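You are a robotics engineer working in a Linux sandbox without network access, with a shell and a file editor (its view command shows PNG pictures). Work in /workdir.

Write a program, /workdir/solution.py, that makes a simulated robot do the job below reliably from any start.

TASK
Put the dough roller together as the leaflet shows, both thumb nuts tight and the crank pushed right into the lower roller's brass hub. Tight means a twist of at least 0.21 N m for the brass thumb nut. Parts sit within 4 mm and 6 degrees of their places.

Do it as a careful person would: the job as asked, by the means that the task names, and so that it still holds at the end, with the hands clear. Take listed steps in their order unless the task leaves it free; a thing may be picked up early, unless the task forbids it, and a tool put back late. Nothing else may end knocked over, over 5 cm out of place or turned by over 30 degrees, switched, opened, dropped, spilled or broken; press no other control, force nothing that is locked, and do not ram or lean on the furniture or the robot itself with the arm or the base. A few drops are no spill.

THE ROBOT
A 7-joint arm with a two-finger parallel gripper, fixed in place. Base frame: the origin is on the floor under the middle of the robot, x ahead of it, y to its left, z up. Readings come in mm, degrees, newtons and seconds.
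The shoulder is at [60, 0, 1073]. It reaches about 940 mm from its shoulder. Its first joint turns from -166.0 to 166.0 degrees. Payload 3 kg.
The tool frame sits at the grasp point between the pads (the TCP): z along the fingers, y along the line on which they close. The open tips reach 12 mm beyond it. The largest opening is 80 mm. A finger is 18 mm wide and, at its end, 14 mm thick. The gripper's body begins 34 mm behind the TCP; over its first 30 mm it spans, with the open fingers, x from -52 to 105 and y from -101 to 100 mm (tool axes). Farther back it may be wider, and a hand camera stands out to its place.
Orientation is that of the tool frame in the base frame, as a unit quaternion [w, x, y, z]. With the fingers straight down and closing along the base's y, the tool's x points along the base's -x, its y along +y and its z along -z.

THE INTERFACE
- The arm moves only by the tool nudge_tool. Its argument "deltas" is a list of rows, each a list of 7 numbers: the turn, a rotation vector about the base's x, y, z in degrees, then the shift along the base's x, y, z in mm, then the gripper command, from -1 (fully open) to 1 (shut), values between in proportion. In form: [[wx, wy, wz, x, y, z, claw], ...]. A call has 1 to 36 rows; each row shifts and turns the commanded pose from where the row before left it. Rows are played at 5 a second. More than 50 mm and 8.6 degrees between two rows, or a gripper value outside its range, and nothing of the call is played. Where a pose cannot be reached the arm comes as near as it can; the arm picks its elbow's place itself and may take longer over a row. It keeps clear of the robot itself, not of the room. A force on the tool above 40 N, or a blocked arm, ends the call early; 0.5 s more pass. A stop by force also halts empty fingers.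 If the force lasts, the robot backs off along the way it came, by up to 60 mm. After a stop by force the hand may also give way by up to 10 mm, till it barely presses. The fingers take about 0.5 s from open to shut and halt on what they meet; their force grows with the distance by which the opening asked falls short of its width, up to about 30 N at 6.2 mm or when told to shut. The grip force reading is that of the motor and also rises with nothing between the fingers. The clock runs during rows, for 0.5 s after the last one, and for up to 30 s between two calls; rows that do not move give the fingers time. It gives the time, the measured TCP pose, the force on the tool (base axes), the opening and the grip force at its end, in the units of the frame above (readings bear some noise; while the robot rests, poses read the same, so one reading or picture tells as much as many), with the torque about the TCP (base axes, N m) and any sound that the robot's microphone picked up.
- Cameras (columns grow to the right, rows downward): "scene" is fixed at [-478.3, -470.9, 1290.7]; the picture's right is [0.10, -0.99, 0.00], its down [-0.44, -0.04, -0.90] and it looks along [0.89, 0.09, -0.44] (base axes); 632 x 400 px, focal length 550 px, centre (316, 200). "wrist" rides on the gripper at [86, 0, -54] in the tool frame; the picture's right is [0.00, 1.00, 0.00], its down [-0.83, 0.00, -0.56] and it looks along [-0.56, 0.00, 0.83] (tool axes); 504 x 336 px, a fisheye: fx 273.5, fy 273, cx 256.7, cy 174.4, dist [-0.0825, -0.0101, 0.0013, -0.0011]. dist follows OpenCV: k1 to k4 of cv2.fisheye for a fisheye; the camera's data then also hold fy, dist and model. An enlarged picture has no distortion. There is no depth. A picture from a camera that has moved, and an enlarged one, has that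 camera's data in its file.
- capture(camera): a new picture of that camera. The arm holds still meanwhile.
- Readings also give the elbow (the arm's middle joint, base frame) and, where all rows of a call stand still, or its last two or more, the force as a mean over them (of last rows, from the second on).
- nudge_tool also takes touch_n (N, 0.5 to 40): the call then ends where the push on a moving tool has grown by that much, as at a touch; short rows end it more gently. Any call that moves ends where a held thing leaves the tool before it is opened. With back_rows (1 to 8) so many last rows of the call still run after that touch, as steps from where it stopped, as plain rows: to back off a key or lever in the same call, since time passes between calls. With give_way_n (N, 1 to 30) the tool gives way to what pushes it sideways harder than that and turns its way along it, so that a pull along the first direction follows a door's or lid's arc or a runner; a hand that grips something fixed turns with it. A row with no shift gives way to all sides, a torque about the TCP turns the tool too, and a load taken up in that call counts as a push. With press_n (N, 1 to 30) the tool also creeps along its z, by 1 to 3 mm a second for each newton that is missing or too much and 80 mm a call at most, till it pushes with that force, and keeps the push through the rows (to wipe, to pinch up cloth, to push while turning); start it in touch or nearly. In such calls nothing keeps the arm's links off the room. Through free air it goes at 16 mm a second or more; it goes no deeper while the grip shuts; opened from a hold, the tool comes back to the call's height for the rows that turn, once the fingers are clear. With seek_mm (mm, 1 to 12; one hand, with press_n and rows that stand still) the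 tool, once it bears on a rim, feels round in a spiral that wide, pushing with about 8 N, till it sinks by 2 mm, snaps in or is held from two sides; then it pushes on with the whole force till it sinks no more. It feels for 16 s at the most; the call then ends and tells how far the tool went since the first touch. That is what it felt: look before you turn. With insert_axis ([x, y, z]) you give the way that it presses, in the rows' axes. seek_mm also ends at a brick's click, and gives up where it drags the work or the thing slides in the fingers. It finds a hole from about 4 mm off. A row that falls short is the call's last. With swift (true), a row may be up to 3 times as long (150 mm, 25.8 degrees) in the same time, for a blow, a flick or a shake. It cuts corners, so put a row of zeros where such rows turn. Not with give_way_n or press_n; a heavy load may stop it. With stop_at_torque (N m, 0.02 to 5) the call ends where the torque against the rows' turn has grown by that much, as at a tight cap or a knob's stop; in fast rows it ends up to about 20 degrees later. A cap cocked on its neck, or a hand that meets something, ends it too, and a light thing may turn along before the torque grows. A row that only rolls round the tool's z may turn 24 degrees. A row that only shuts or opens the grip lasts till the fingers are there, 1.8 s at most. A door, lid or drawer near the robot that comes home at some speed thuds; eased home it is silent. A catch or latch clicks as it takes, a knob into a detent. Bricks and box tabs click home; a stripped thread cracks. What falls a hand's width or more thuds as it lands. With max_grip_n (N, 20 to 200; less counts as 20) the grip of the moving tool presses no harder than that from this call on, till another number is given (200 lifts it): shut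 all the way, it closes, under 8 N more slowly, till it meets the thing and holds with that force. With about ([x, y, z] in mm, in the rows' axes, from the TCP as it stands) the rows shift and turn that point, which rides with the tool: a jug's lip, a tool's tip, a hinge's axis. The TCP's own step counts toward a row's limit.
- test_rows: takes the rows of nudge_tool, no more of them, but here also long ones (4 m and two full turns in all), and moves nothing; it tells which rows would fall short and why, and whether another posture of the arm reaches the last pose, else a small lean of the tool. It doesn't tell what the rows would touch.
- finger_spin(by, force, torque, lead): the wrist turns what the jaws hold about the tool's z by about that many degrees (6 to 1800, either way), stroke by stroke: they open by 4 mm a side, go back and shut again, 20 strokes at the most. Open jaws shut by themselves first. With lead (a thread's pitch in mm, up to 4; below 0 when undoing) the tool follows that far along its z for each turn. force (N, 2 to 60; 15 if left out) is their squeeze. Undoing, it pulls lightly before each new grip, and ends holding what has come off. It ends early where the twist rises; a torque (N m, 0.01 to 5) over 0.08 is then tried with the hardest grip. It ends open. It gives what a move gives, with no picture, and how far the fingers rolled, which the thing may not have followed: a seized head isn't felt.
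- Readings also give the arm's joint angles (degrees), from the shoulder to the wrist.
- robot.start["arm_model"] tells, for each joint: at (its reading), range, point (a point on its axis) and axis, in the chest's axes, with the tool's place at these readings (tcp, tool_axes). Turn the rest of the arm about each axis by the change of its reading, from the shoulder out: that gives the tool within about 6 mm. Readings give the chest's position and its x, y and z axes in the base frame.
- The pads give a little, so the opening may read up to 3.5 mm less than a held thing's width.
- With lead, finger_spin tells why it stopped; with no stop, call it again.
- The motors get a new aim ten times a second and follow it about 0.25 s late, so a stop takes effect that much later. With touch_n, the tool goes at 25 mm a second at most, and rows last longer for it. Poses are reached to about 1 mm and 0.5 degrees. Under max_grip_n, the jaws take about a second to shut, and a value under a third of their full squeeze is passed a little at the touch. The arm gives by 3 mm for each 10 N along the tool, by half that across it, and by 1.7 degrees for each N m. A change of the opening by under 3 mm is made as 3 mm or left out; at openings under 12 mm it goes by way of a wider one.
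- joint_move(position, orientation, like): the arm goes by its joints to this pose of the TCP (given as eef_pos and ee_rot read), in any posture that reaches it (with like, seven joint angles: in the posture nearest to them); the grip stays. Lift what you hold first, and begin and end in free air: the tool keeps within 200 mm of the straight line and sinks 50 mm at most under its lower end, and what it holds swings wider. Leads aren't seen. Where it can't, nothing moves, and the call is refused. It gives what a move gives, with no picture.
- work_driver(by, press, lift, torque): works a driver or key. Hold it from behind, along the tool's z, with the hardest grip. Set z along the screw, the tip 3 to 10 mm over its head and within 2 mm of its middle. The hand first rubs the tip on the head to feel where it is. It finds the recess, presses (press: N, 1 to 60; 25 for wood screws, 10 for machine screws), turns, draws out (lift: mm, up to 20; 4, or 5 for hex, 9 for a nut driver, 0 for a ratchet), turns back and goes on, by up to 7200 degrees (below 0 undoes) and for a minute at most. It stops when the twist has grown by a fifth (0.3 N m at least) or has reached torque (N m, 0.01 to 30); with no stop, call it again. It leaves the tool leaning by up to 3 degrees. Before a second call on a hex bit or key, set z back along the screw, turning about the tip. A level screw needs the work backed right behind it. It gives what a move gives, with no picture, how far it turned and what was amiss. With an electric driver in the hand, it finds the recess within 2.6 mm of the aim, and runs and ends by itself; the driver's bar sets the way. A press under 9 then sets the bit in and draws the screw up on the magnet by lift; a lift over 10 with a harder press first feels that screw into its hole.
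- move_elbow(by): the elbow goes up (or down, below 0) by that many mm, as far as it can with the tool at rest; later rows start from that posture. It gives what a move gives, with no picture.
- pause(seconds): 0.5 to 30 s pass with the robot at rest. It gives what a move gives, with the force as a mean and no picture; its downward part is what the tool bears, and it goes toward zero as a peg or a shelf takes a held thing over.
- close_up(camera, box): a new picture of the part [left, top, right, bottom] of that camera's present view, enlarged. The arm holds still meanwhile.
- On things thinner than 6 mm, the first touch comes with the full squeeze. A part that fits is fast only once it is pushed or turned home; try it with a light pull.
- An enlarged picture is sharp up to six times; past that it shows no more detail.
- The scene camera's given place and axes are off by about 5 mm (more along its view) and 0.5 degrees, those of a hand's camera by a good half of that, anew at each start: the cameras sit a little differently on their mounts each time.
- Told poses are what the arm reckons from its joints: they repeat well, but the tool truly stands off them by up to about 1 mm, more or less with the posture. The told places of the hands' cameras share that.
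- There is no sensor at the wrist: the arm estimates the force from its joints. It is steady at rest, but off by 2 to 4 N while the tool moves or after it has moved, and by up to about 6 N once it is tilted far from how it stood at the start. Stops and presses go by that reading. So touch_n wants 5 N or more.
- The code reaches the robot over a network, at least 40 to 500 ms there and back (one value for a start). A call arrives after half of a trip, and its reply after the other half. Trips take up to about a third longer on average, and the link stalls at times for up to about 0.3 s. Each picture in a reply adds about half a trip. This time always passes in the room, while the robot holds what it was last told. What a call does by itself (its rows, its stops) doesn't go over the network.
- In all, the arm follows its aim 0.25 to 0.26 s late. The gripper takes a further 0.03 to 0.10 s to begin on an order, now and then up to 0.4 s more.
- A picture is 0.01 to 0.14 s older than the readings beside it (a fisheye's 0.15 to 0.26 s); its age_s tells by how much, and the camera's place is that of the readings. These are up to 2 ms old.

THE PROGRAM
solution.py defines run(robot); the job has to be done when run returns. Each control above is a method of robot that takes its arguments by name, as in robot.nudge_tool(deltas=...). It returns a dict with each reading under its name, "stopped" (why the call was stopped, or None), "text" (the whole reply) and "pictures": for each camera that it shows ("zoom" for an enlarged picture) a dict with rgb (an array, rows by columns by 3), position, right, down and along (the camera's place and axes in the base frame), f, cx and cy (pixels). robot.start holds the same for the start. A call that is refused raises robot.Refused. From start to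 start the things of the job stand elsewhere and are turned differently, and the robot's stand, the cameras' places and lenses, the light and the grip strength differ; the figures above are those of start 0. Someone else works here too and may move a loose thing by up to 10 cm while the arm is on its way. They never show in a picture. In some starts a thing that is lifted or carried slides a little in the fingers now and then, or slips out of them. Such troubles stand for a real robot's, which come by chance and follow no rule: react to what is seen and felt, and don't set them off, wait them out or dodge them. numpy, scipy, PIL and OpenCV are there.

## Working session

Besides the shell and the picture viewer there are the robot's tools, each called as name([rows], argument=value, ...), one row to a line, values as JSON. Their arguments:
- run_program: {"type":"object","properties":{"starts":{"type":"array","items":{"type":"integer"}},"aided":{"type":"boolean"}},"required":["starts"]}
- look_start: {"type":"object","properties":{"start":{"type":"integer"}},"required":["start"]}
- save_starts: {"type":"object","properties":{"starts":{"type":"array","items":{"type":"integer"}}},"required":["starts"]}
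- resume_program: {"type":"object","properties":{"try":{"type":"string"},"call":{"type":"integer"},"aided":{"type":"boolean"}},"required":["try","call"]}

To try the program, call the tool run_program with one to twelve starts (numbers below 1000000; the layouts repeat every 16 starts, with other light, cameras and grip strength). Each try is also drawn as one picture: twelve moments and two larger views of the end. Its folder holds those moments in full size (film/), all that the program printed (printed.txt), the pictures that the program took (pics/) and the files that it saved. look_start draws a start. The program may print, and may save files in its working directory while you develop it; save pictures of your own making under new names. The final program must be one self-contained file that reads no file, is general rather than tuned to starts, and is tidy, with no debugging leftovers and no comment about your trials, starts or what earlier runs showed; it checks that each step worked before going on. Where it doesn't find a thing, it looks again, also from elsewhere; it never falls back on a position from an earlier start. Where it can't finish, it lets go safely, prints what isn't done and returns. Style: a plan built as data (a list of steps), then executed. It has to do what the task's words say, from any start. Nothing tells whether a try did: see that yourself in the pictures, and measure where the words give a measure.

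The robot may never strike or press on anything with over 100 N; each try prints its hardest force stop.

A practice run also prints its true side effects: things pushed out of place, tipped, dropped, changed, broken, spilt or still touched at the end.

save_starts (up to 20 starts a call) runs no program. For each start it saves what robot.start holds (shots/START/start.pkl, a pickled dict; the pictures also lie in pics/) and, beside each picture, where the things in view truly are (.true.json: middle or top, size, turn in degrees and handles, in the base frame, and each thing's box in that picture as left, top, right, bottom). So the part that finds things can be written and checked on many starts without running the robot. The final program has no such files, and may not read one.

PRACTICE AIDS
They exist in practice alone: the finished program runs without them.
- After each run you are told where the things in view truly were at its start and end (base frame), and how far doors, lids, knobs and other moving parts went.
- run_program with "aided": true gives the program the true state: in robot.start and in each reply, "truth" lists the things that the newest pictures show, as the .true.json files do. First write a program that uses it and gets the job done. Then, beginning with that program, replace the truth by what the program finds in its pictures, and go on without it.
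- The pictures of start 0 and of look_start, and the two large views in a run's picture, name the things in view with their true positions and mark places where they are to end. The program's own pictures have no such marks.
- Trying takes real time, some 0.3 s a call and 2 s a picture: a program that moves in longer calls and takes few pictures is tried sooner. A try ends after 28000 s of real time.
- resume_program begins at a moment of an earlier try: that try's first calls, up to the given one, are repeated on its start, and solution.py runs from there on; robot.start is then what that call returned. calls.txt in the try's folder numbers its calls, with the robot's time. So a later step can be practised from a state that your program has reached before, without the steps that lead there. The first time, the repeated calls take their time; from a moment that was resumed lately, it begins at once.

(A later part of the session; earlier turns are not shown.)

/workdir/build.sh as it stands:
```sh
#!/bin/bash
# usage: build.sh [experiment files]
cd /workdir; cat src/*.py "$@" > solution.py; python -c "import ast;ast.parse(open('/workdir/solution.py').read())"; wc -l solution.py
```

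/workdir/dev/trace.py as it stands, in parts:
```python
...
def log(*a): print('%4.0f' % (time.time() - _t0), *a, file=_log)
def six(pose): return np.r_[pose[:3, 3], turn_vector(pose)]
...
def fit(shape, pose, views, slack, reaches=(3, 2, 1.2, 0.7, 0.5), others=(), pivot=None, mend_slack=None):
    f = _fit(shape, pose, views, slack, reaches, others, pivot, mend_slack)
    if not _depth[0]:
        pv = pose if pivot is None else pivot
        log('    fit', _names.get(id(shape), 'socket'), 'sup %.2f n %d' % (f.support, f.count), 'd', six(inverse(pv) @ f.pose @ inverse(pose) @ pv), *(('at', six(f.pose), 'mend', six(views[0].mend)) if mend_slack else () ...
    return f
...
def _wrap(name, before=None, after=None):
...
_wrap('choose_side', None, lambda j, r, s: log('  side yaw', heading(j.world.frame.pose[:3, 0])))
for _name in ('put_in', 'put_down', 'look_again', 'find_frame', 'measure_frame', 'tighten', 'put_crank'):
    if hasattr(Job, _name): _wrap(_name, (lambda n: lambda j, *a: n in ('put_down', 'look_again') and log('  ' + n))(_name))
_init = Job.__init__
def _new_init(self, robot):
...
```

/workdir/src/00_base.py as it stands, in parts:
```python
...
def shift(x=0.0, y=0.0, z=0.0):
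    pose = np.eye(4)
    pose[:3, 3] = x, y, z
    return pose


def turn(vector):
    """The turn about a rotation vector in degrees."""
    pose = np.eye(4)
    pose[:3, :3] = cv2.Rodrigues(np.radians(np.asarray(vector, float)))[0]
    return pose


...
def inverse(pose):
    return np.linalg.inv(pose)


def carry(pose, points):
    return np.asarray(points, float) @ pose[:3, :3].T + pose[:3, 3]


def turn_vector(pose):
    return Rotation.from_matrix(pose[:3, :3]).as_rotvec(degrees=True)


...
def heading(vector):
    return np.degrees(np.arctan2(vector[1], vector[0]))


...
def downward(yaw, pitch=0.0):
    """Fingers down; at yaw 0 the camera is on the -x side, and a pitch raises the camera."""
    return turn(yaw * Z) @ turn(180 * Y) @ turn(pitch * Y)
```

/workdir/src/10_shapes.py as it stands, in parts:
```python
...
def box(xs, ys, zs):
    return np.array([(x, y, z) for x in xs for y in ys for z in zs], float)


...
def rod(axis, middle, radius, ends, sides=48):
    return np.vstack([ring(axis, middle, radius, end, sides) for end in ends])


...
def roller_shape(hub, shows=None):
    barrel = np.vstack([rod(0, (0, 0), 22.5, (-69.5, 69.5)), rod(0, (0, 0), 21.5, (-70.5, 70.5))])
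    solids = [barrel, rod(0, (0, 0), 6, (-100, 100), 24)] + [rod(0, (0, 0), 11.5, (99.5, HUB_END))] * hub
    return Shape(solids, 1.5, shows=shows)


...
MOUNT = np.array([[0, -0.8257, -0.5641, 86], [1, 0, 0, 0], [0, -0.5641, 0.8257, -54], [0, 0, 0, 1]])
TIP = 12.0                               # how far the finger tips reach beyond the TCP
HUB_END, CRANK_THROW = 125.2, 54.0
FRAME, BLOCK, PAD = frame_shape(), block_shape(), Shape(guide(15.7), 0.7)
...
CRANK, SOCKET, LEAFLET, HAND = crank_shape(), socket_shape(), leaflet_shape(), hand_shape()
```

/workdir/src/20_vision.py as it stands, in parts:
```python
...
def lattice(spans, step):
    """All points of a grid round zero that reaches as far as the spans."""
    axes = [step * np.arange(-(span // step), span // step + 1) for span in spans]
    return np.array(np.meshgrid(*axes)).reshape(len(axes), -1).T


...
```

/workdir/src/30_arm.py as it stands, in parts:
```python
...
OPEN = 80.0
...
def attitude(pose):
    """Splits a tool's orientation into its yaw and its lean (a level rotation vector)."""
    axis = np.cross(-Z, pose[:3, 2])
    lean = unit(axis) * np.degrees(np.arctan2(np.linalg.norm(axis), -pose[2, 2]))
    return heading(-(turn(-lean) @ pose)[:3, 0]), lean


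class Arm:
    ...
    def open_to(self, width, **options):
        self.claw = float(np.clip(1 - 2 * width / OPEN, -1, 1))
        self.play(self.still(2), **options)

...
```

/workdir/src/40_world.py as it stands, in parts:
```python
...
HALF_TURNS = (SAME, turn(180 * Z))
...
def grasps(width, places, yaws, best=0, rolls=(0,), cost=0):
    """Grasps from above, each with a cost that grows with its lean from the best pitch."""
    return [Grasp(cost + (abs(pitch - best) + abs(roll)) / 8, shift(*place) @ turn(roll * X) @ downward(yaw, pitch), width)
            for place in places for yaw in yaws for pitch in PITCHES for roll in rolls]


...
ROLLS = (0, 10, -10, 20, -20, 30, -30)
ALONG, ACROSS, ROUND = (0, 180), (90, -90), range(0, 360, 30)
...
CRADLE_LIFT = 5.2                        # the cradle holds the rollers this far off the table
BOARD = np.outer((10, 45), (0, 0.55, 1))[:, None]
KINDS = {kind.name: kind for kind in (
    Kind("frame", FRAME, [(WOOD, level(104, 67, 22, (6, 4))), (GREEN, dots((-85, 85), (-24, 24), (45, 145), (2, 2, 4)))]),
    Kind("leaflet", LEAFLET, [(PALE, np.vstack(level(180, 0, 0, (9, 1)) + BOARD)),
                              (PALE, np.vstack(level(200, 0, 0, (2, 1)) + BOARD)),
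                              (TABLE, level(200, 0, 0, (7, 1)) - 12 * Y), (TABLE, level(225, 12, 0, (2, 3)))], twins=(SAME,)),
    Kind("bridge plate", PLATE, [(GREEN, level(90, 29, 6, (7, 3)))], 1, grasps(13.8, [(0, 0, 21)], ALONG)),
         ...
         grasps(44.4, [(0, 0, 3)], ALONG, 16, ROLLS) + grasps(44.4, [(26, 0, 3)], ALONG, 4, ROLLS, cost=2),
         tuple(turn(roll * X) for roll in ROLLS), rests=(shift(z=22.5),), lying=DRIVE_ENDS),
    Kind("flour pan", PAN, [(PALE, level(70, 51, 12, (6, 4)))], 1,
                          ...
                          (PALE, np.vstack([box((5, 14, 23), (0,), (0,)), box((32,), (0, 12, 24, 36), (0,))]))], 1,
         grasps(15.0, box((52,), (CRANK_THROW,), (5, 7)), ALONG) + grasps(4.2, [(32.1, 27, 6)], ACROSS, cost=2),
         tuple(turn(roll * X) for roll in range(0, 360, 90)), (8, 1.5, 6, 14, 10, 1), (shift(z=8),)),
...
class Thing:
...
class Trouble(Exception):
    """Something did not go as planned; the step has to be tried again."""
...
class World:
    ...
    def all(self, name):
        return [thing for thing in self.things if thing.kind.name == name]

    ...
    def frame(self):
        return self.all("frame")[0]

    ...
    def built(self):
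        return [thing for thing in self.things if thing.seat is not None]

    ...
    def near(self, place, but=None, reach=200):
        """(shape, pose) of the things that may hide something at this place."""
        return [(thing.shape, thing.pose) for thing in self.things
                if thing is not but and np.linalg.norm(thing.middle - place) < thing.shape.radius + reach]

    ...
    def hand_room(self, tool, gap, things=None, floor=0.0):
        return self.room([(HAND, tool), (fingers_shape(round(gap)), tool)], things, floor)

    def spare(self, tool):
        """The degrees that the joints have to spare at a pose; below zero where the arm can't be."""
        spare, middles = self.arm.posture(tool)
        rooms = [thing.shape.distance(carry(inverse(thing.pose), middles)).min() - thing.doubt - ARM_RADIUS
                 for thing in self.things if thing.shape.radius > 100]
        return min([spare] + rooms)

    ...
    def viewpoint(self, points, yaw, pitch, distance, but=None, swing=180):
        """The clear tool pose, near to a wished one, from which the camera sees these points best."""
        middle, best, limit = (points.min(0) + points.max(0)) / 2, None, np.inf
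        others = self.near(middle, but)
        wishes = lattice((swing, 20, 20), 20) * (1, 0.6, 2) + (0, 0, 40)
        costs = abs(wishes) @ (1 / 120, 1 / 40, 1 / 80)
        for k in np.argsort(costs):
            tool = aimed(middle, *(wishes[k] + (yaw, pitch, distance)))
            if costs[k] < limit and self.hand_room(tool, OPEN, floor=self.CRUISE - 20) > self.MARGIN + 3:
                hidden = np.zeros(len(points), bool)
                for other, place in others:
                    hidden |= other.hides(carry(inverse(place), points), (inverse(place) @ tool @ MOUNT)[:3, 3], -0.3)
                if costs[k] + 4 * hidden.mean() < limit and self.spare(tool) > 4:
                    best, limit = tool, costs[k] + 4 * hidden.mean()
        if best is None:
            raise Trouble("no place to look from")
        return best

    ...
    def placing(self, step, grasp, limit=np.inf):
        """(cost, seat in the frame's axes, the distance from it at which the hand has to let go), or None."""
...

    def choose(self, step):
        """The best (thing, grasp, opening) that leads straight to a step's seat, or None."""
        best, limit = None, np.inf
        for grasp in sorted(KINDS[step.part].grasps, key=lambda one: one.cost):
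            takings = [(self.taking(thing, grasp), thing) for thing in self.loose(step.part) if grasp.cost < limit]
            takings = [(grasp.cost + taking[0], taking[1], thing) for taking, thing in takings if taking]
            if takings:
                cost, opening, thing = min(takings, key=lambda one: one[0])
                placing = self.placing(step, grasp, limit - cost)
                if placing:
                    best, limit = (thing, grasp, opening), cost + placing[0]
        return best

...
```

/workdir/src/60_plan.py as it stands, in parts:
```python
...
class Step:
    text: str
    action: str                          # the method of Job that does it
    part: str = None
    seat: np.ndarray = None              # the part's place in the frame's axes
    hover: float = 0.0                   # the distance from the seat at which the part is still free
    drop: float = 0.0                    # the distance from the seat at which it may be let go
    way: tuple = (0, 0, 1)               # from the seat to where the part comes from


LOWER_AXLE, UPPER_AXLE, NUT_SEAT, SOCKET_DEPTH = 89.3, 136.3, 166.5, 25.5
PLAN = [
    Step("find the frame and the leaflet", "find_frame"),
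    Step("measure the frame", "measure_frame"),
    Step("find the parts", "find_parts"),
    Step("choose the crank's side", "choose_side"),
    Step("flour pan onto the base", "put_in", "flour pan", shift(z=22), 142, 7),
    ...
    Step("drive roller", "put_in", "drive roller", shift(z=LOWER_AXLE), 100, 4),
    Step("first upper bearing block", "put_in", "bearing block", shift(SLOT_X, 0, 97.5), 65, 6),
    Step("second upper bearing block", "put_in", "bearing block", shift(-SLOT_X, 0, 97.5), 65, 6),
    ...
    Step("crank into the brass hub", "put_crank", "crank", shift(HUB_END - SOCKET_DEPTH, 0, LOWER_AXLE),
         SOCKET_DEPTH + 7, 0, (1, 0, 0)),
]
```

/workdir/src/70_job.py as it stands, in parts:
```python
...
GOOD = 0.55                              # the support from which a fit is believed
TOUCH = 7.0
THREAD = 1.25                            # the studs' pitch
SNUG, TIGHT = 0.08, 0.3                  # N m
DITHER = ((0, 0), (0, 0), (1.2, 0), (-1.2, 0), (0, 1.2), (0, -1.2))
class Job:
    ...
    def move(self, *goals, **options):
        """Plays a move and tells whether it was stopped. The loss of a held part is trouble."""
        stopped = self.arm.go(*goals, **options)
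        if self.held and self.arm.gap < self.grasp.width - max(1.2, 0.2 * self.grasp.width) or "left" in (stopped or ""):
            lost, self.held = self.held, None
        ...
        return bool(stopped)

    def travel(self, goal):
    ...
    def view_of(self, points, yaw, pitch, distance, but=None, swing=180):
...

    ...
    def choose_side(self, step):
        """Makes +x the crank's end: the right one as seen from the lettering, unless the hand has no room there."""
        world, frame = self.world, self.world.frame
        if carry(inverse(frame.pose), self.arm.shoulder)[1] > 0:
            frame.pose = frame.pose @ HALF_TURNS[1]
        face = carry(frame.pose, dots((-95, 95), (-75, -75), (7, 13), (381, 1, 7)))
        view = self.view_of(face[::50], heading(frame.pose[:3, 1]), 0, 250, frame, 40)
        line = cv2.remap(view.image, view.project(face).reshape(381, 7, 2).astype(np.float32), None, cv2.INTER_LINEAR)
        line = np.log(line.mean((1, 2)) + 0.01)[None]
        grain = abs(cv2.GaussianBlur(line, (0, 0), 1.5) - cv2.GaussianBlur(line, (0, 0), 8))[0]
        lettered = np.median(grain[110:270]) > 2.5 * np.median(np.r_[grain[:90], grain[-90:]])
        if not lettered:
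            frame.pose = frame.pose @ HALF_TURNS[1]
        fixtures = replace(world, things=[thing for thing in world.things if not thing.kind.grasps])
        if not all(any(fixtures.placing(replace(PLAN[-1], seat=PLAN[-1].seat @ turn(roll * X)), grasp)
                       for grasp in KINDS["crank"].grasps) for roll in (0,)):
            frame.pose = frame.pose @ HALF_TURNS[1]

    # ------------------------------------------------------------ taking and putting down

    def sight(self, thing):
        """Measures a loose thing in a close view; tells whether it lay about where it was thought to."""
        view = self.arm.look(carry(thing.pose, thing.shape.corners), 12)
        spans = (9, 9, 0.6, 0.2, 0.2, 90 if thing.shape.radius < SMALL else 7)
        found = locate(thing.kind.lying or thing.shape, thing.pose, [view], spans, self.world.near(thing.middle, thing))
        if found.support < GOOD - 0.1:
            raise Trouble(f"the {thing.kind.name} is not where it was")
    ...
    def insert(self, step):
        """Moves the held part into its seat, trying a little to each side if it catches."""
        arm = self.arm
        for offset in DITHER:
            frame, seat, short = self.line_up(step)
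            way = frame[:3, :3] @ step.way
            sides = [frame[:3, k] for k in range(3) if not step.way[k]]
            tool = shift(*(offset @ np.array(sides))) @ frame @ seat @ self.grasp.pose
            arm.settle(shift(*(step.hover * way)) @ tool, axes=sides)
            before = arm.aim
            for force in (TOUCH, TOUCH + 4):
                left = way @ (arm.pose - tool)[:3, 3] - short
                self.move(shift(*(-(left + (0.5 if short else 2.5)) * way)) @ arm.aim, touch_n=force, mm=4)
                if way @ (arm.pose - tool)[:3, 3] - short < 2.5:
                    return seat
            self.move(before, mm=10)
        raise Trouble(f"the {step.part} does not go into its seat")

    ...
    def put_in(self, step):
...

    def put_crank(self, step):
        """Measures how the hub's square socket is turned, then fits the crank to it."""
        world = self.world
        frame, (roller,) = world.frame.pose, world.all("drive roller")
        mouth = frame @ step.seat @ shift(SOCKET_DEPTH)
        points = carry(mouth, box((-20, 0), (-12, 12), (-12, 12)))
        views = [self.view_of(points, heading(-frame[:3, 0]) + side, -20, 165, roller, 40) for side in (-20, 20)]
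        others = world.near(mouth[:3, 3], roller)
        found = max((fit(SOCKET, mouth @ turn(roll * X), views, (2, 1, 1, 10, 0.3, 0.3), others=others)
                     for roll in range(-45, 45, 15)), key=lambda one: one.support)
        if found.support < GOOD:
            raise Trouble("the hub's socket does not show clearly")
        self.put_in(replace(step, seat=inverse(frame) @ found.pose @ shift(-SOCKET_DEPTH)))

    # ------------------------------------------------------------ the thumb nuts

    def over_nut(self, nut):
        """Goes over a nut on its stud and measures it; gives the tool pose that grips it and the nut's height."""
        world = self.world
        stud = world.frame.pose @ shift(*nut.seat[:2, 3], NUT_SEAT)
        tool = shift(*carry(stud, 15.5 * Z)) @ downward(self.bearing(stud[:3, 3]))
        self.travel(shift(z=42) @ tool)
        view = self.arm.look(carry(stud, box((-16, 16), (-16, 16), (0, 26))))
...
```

View /tmp/a.png

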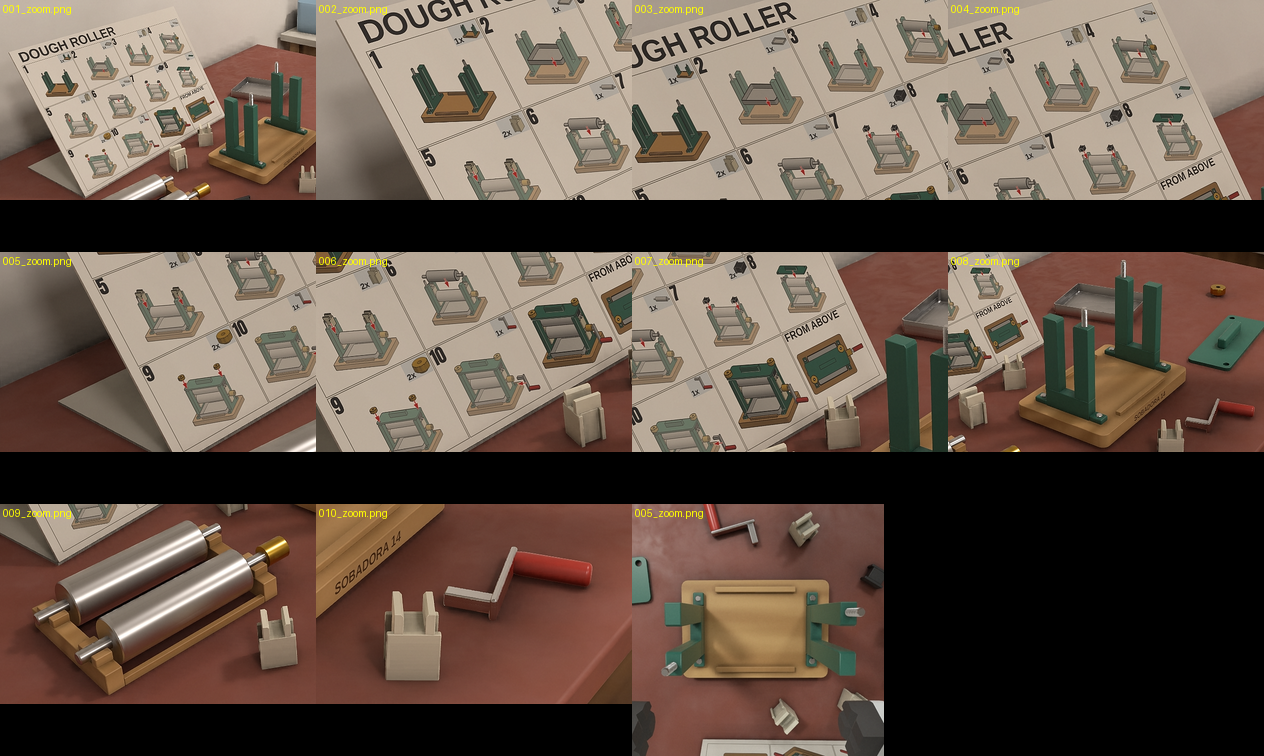

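```bash
cd /workdir; python - <<'EOF'
def sub(path, old, new, n=1):
    s=open(path).read(); assert s.count(old)>=1, (path, old); open(path,'w').write(s.replace(old,new) if n==0 else s.replace(old,new,n))
W='src/40_world.py'; J='src/70_job.py'; P='src/60_plan.py'
sub(W,"wishes = lattice((swing, 20, 20), 20) * (1, 0.6, 2) + (0, 0, 40)","wishes = lattice((swing, 40, 20), 20) * (1, 0.6, 2) + (0, 0, 40)")
sub(W,'''    def choose(self, step):''','''    def crank_fits(self, roll):
        """Whether the hand can put the crank into a socket that is turned by this angle, once all else is built."""
        things = [thing for thing in self.things if not thing.kind.grasps]
        things += [Thing(KINDS[step.part], self.frame.pose @ step.seat, 0.3, step.seat) for step in PLAN[:-1] if step.part]
        steps = (replace(PLAN[-1], seat=PLAN[-1].seat @ turn((roll + more) * X)) for more in (-3, 3))
        return all(any(replace(self, things=things).placing(step, grasp) for grasp in HANDLE_GRASPS) for step in steps)

    def choose(self, step):''')
sub(W,'''BOARD = np.outer''','''HANDLE_GRASPS = grasps(15.0, box((52,), (CRANK_THROW,), (5, 7)), ALONG)
BOARD = np.outer''')
sub(W,'''grasps(15.0, box((52,), (CRANK_THROW,), (5, 7)), ALONG) + grasps(4.2''','''HANDLE_GRASPS + grasps(4.2''')
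sub(P,'''    Step("first upper bearing block"''','''    Step("turn its socket within the hand's reach", "turn_socket"),
    Step("first upper bearing block"''')
s=open(J).read()
a=s.index('        fixtures = replace(world'); b=s.index('    # ------------------------------------------------------------ taking and')
s=s[:a]+'''        if not any(world.crank_fits(roll) for roll in SOCKET_ROLLS):
            frame.pose = frame.pose @ HALF_TURNS[1]

'''+s[b:]
a=s.index('    def put_crank('); b=s.index('    # ------------------------------------------------------------ the thumb nuts')
s=s[:a]+'''    # ------------------------------------------------------------ the crank

    def find_socket(self):
        """The pose of the mouth of the hub's square socket, in the frame's axes."""
        world = self.world
        frame, (roller,) = world.frame.pose, world.all("drive roller")
        mouth = frame @ shift(HUB_END, 0, LOWER_AXLE)
        points = carry(mouth, box((-20, 0), (-12, 12), (-12, 12)))
        views = [self.view_of(points, heading(-frame[:3, 0]) + side, -20, 165, roller, 40) for side in (-20, 20)]
        others = world.near(mouth[:3, 3], roller)
        found = max((fit(SOCKET, mouth @ turn(roll * X), views, (2, 1, 1, 10, 0.3, 0.3), others=others)
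                     for roll in range(-45, 45, 15)), key=lambda one: one.support)
        if found.support < GOOD:
            raise Trouble("the hub's socket does not show clearly")
        return inverse(frame) @ found.pose

    def turn_socket(self, step):
        """Rolls the drive roller in its blocks if the crank could not be put in as the socket stands."""
        arm, world = self.arm, self.world
        roller, = world.all("drive roller")
        if all(world.crank_fits(roll) for roll in SOCKET_ROLLS):
            return
        for _ in range(4):
            roll = turn_vector(self.find_socket())[0]
            angle = next((angle for angle in (0, -22.5, 22.5, -45) if world.crank_fits(roll + angle)), 0)
            if not angle:
                return
            ends = np.linspace(-11.5, 11.5, 4) * np.sign(angle)
            sweeps = [[roller.pose @ turn((end + lean) * X) @ grasp.pose for end in ends]
                      for grasp in roller.kind.grasps[::len(ROLLS)] for lean in (0, 10, -10)]
            others = [thing for thing in world.things if thing is not roller]
            sweep = next((tools for tools in sweeps if abs(tools[0][2, 1]) < 0.3 and all(
                world.hand_room(shift(z=z) @ tool, 58, others) > 2 and world.spare(tool) > 2
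                for tool in (tools[0], tools[-1]) for z in (0, 30, 60))), None)
            if sweep is None:
                raise Trouble("no room to turn the drive roller")
            arm.open_to(58)
            self.travel(shift(z=60) @ sweep[0])
            self.move(sweep[0], touch_n=TOUCH, mm=5)
            arm.open_to(0)
            self.move(*sweep[1:], degrees=3, touch_n=2 * TOUCH)
            arm.open_to(58)
            self.move(shift(z=60) @ arm.aim, mm=15)
        raise Trouble("the drive roller does not stay turned")

    def put_crank(self, step):
        self.put_in(replace(step, seat=self.find_socket() @ shift(-SOCKET_DEPTH)))

'''+s[b:]
s=s.replace('''SNUG, TIGHT =''','''SOCKET_ROLLS = (-11, 11, -34, 34)
SNUG, TIGHT =''')
s=s.replace("self.move(shift(*(-(left + (0.5 if short else 2.5)) * way)) @ arm.aim, touch_n=force, mm=4)","self.move(shift(*(-(left + (0.5 if short else step.beyond)) * way)) @ arm.aim, touch_n=force, mm=4)")
open(J,'w').write(s)
sub(P,'''    way: tuple = (0, 0, 1)               # from the seat to where the part comes from
''','''    way: tuple = (0, 0, 1)               # from the seat to where the part comes from
    beyond: float = 2.5                  # how far past the seat the hand feels for the stop
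''')
sub(P,"SOCKET_DEPTH + 7, 0, (1, 0, 0)),","SOCKET_DEPTH + 7, 0, (1, 0, 0), 8),")
T='dev/trace.py'
sub(T,"'tighten', 'put_crank'):","'tighten', 'put_crank', 'turn_socket'):")
sub(T,"_init = Job.__init__","_wrap('find_socket', None, lambda j, r: log('  socket', six(r)))\n_wrap('over_nut', None, lambda j, r, n: log('  nut height %.1f' % r[1], n.seat[:2, 3]))\n_init = Job.__init__")
EOF
./build.sh; cd dev; cat > t_sock.py <<'EOF'
from off import *
for s in map(int,sys.argv[1:]):
    w=world(s); t=time.time(); f=[w.crank_fits(r) for r in SOCKET_ROLLS]; t=time.time()-t
    for step in PLAN[:8]:
        if step.part: w.things.append(Thing(KINDS[step.part],w.frame.pose@step.seat,.3,step.seat))
    roller=w.built[-1]; others=[x for x in w.things if x is not roller]; out=[]
    for sg in (1,-1):
        ends=np.linspace(-11.5,11.5,4)*sg
        sweeps=[[roller.pose @ turn((end + lean) * X) @ grasp.pose for end in ends] for grasp in roller.kind.grasps[::len(ROLLS)] for lean in (0, 10, -10)]
        k=next((k for k,tools in enumerate(sweeps) if abs(tools[0][2, 1]) < 0.3 and all(w.hand_room(shift(z=z) @ tool, 58, others) > 2 and w.spare(tool) > 2 for tool in (tools[0], tools[-1]) for z in (0, 30, 60))), None)
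        out.append(k)
    F=w.frame.pose; mouth=F@shift(HUB_END,0,LOWER_AXLE); pts=carry(mouth,box((-20,0),(-12,12),(-12,12))); vs=[]
    for side in (-20,20):
        try: vs.append(carry(inverse(mouth),(w.viewpoint(pts,heading(-F[:3,0])+side,-20,165,roller,40)@MOUNT)[:3,3]).round())
        except Trouble: vs.append(None)
    print(s,f,'%.1f'%t,out,vs,flush=True)
EOF
(python t_sock.py 0 1 2 3 4 5 6 7 > /tmp/a.txt &  python t_sock.py 8 9 10 11 12 13 14 15 > /tmp/b.txt; wait); cat /tmp/a.txt /tmp/b.txt
```

```text
1557 solution.py
0 [True, True, True, True] 0.3 [100, None] [array([116., -46.,  96.]), array([116.,  46.,  96.])]
1 [True, True, False, True] 0.8 [100, None] [array([116., -46.,  96.]), array([116.,  46.,  96.])]
2 [True, True, False, True] 1.0 [100, None] [array([116., -46.,  96.]), array([116.,  46.,  96.])]
3 [True, True, True, True] 0.3 [100, None] [array([116., -46.,  96.]), array([116.,  46.,  96.])]
4 [True, True, True, True] 0.3 [100, None] [array([116., -46.,  96.]), array([116.,  46.,  96.])]
5 [True, True, True, True] 0.3 [100, None] [array([116., -46.,  96.]), array([116.,  46.,  96.])]
6 [True, True, True, True] 0.6 [None, None] [array([101.,  -0., 122.]), array([101.,  -0., 122.])]
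7 [True, True, True, True] 0.4 [100, None] [array([116., -46.,  96.]), array([116.,  46.,  96.])]
8 [True, True, True, True] 0.3 [100, None] [array([116.,  46.,  96.]), array([116.,  46.,  96.])]
9 [True, True, True, True] 0.3 [100, None] [array([116., -46.,  96.]), array([116.,  46.,  96.])]
10 [True, True, True, True] 0.7 [100, None] [array([116., -46.,  96.]), array([116.,  46.,  96.])]
11 [False, False, False, False] 2.1 [100, None] [array([ 87., -35., 177.]), array([ 87.,  35., 177.])]
12 [True, True, False, True] 0.9 [100, None] [array([116., -46.,  96.]), array([116.,  46.,  96.])]
13 [True, True, True, True] 0.6 [100, None] [array([116., -46.,  96.]), array([116.,  46.,  96.])]
14 [True, True, True, True] 1.2 [100, None] [array([116., -46.,  96.]), array([116.,  46.,  96.])]
15 [True, False, True, False] 1.2 [100, None] [array([ 87., -35., 177.]), array([ 73., 144., 120.])]
```

```bash
cd /workdir/dev; cat > t_s2.py <<'EOF'
from off import *
w=world(0)
for step in PLAN[:8]:
    if step.part: w.things.append(Thing(KINDS[step.part],w.frame.pose@step.seat,.3,step.seat))
roller=w.built[-1]; others=[x for x in w.things if x is not roller]
for g in roller.kind.grasps[::len(ROLLS)][:22]:
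    t=[roller.pose@turn(e*X)@g.pose for e in (-11.5,0,11.5)]
    print(attitude(g.pose),[[round(w.hand_room(shift(z=z)@x,58,others),1) for z in (0,30,60)] for x in t],[round(w.spare(x)) for x in t])
EOF
python t_s2.py | sed 's/np.float64//g'
```

```text
((-0.0), array([ 0., -0.,  0.])) [[(-11.6), (8.1), (21.0)], [(-0.8), (8.7), (17.3)], [(-11.6), (-4.0), (14.5)]] [32, 32, 34]
((-0.0), array([ 0.,  4., -0.])) [[(-9.2), (11.5), (23.3)], [(-0.8), (8.6), (23.1)], [(-9.2), (-4.0), (18.8)]] [36, 39, 44]
((-0.0), array([ 0., -4.,  0.])) [[(-8.6), (4.6), (19.7)], [(-0.8), (6.3), (13.1)], [(-8.6), (-3.2), (9.6)]] [28, 26, 23]
((-0.0), array([ 0.,  8., -0.])) [[(-6.7), (15.8), (19.5)], [(-0.8), (8.6), (22.3)], [(-7.8), (-1.7), (22.6)]] [39, 45, 45]
((-0.0), array([ 0., -8.,  0.])) [[(-7.2), (1.7), (16.8)], [(-0.8), (3.8), (12.0)], [(-7.3), (-1.7), (6.7)]] [24, 20, 12]
((-0.0), array([ 0., 12., -0.])) [[(-2.3), (11.4), (16.3)], [(1.6), (8.6), (19.1)], [(-7.4), (2.6), (20.0)]] [43, 50, 46]
((-0.0), array([  0., -12.,   0.])) [[(-6.8), (0.1), (14.8)], [(-0.8), (2.1), (9.9)], [(-5.8), (0.1), (5.7)]] [20, 14, 3]
((-0.0), array([ 0., 16., -0.])) [[(2.1), (6.4), (12.6)], [(2.7), (9.2), (16.4)], [(-5.7), (7.0), (18.0)]] [46, 54, 47]
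((-0.0), array([  0., -16.,   0.])) [[(-5.5), (-2.2), (12.7)], [(-0.7), (0.7), (8.9)], [(-5.5), (-2.2), (4.3)]] [16, 8, -5]
((-0.0), array([ 0., 24., -0.])) [[(-8.2), (-2.0), (5.9)], [(-2.8), (2.8), (9.6)], [(-6.1), (1.6), (11.7)]] [51, 56, 50]
((-0.0), array([ 0., 32., -0.])) [[(-18.9), (-6.7), (0.3)], [(-13.3), (-2.8), (6.7)], [(-8.7), (-6.7), (6.3)]] [54, 58, 48]
((180.0), array([ 0.,  0., -0.])) [[(-11.6), (-3.9), (14.5)], [(-0.8), (8.7), (17.3)], [(-11.6), (8.1), (21.0)]] [61, 51, 43]
((180.0), array([-0., -4.,  0.])) [[(-9.2), (-3.6), (18.8)], [(-0.8), (8.6), (23.1)], [(-9.2), (11.5), (23.3)]] [61, 51, 43]
((180.0), array([ 0.,  4., -0.])) [[(-8.6), (-2.8), (9.6)], [(-0.8), (6.3), (13.1)], [(-8.6), (4.6), (19.7)]] [61, 52, 44]
((180.0), array([-0., -8.,  0.])) [[(-7.8), (-1.7), (22.6)], [(-0.8), (8.6), (22.3)], [(-6.7), (15.8), (19.5)]] [61, 51, 44]
((180.0), array([ 0.,  8., -0.])) [[(-7.3), (-1.7), (6.7)], [(-0.8), (3.8), (12.0)], [(-7.2), (1.7), (16.8)]] [62, 52, 45]
((180.0), array([ -0., -12.,   0.])) [[(-7.4), (2.9), (20.0)], [(1.6), (8.6), (19.1)], [(-2.3), (11.4), (16.3)]] [61, 50, 45]
((180.0), array([ 0., 12., -0.])) [[(-5.8), (0.1), (5.7)], [(-0.8), (2.1), (9.9)], [(-6.8), (0.1), (14.7)]] [62, 53, 46]
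((180.0), array([ -0., -16.,   0.])) [[(-5.7), (7.1), (18.0)], [(2.7), (9.2), (16.4)], [(2.1), (6.4), (12.6)]] [58, 45, 46]
((180.0), array([ 0., 16., -0.])) [[(-5.5), (-2.2), (4.3)], [(-0.8), (0.7), (9.0)], [(-5.5), (-2.2), (12.7)]] [61, 54, 47]
((180.0), array([ -0., -24.,   0.])) [[(-6.1), (1.6), (11.7)], [(-2.8), (2.8), (9.6)], [(-8.2), (-2.0), (5.9)]] [47, 37, 48]
((180.0), array([ -0., -32.,   0.])) [[(-8.7), (-6.7), (6.3)], [(-13.3), (-2.8), (6.7)], [(-18.9), (-6.7), (0.3)]] [36, 41, 42]
```

```bash
cd /workdir; python - <<'EOF'
J='src/70_job.py'
s=open(J).read()
a=s.index('            ends = np.linspace(-11.5'); b=s.index('        raise Trouble("the drive roller does not stay')
s=s[:a]+'''            tools = [world.frame.pose @ shift(z=LOWER_AXLE + BARREL + TIP + 8) @ downward(yaw, 10) for yaw in ALONG]
            tool = max(tools, key=world.spare)
            stroke = -BARREL * np.radians(angle) * world.frame.pose[:3, 1]
            arm.open_to(0)
            self.travel(shift(z=40) @ shift(*(-stroke / 2)) @ tool)
            self.move(shift(z=-35) @ arm.aim, mm=15)
            self.move(shift(z=-18) @ arm.aim, touch_n=TOUCH, mm=3)
            self.move(shift(*stroke) @ arm.aim, press_n=TOUCH, mm=2)
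            self.move(shift(z=45) @ arm.aim, mm=15)
'''+s[b:]
s=s.replace('''        """Rolls the drive roller in its blocks if the crank could not be put in as the socket stands."""
        arm, world = self.arm, self.world
        roller, = world.all("drive roller")
''','''        """Rolls the drive roller with the finger tips if the crank could not be put in as the socket stands."""
        arm, world = self.arm, self.world
''')
s=s.replace('''        points = carry(mouth, box((-20, 0), (-12, 12), (-12, 12)))
''','''        points = carry(mouth, box((-20, 0), (-12, 12), (-12, 12)))
        self.arm.open_to(OPEN)
''')
open(J,'w').write(s)
S='src/10_shapes.py'
s=open(S).read()
s=s.replace("HUB_END, CRANK_THROW = 125.2, 54.0","BARREL, HUB_END, CRANK_THROW = 22.5, 125.2, 54.0")
s=s.replace("rod(0, (0, 0), 22.5, (-69.5, 69.5)), rod(0, (0, 0), 21.5, (-70.5, 70.5))","rod(0, (0, 0), BARREL, (-69.5, 69.5)), rod(0, (0, 0), BARREL - 1, (-70.5, 70.5))")
open(S,'w').write(s)
W='src/40_world.py'
s=open(W).read(); s=s.replace("shift(z=22.5)","shift(z=BARREL)"); open(W,'w').write(s)
EOF
./build.sh; cd dev;  (python t_plan.py 0 1 2 3 4 5 6 7 > /tmp/a.txt &  python t_plan.py 8 9 10 11 12 13 14 15 > /tmp/b.txt; wait); cat /tmp/a.txt /tmp/b.txt | cut -c1-170
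```

```text
1550 solution.py
start 0
start 1
start 2
   aside flour pan for flour pan onto the base cost 2.0 (0.0, 18.5) z1 1016 z2 820 t 2.8
   aside bearing block for second upper bearing block cost 2.5 (np.float64(0.8489915254302673), 39.7) z1 974 z2 901 t 0.7
start 3
   aside bearing block for second upper bearing block cost 2.0 (0.0, 39.7) z1 974 z2 901 t 0.8
start 4
start 5
   aside bearing block for second upper bearing block cost 2.0 (0.0, 39.7) z1 974 z2 857 t 0.5
   second pressure pad          take 1.1 open 40 lean [-15.4  18.4   0. ] place 4.8 short 9.0 z1 954 z2 968 t 0.5 0.1
start 6
   aside bearing block for second upper bearing block cost 2.0 (0.0, 39.7) z1 974 z2 901 t 0.8
   aside pressure pad for second pressure pad cost 2.0 (np.float64(2.487077513751157), 47.5) z1 954 z2 908 t 1.6
start 7
   aside crank for crank into the brass hub cost 2.0 (np.float64(0.9978953451418591), 20.2) z1 975 z2 820 t 0.8
start 8
start 9
   aside bearing block for second upper bearing block cost 2.5 (0.0, 39.7) z1 974 z2 857 t 0.6
start 10
start 11
   aside bearing block for second upper bearing block cost 4.0 (np.float64(1.56512797735367), 39.7) z1 974 z2 857 t 0.9
start 12
start 13
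start 14
   aside bearing block for second upper bearing block cost 2.0 (0.0, 39.7) z1 974 z2 879 t 0.6
start 15
   crank into the brass hub     take 2.4 open 31 lean [ 6.8 -4.2  0. ] place 2.6 short 0.0 z1 975 z2 968 t 0.4 0.6
```

```bash
cd /workdir; ./build.sh dev/trace.py
```

```text
1622 solution.py
```

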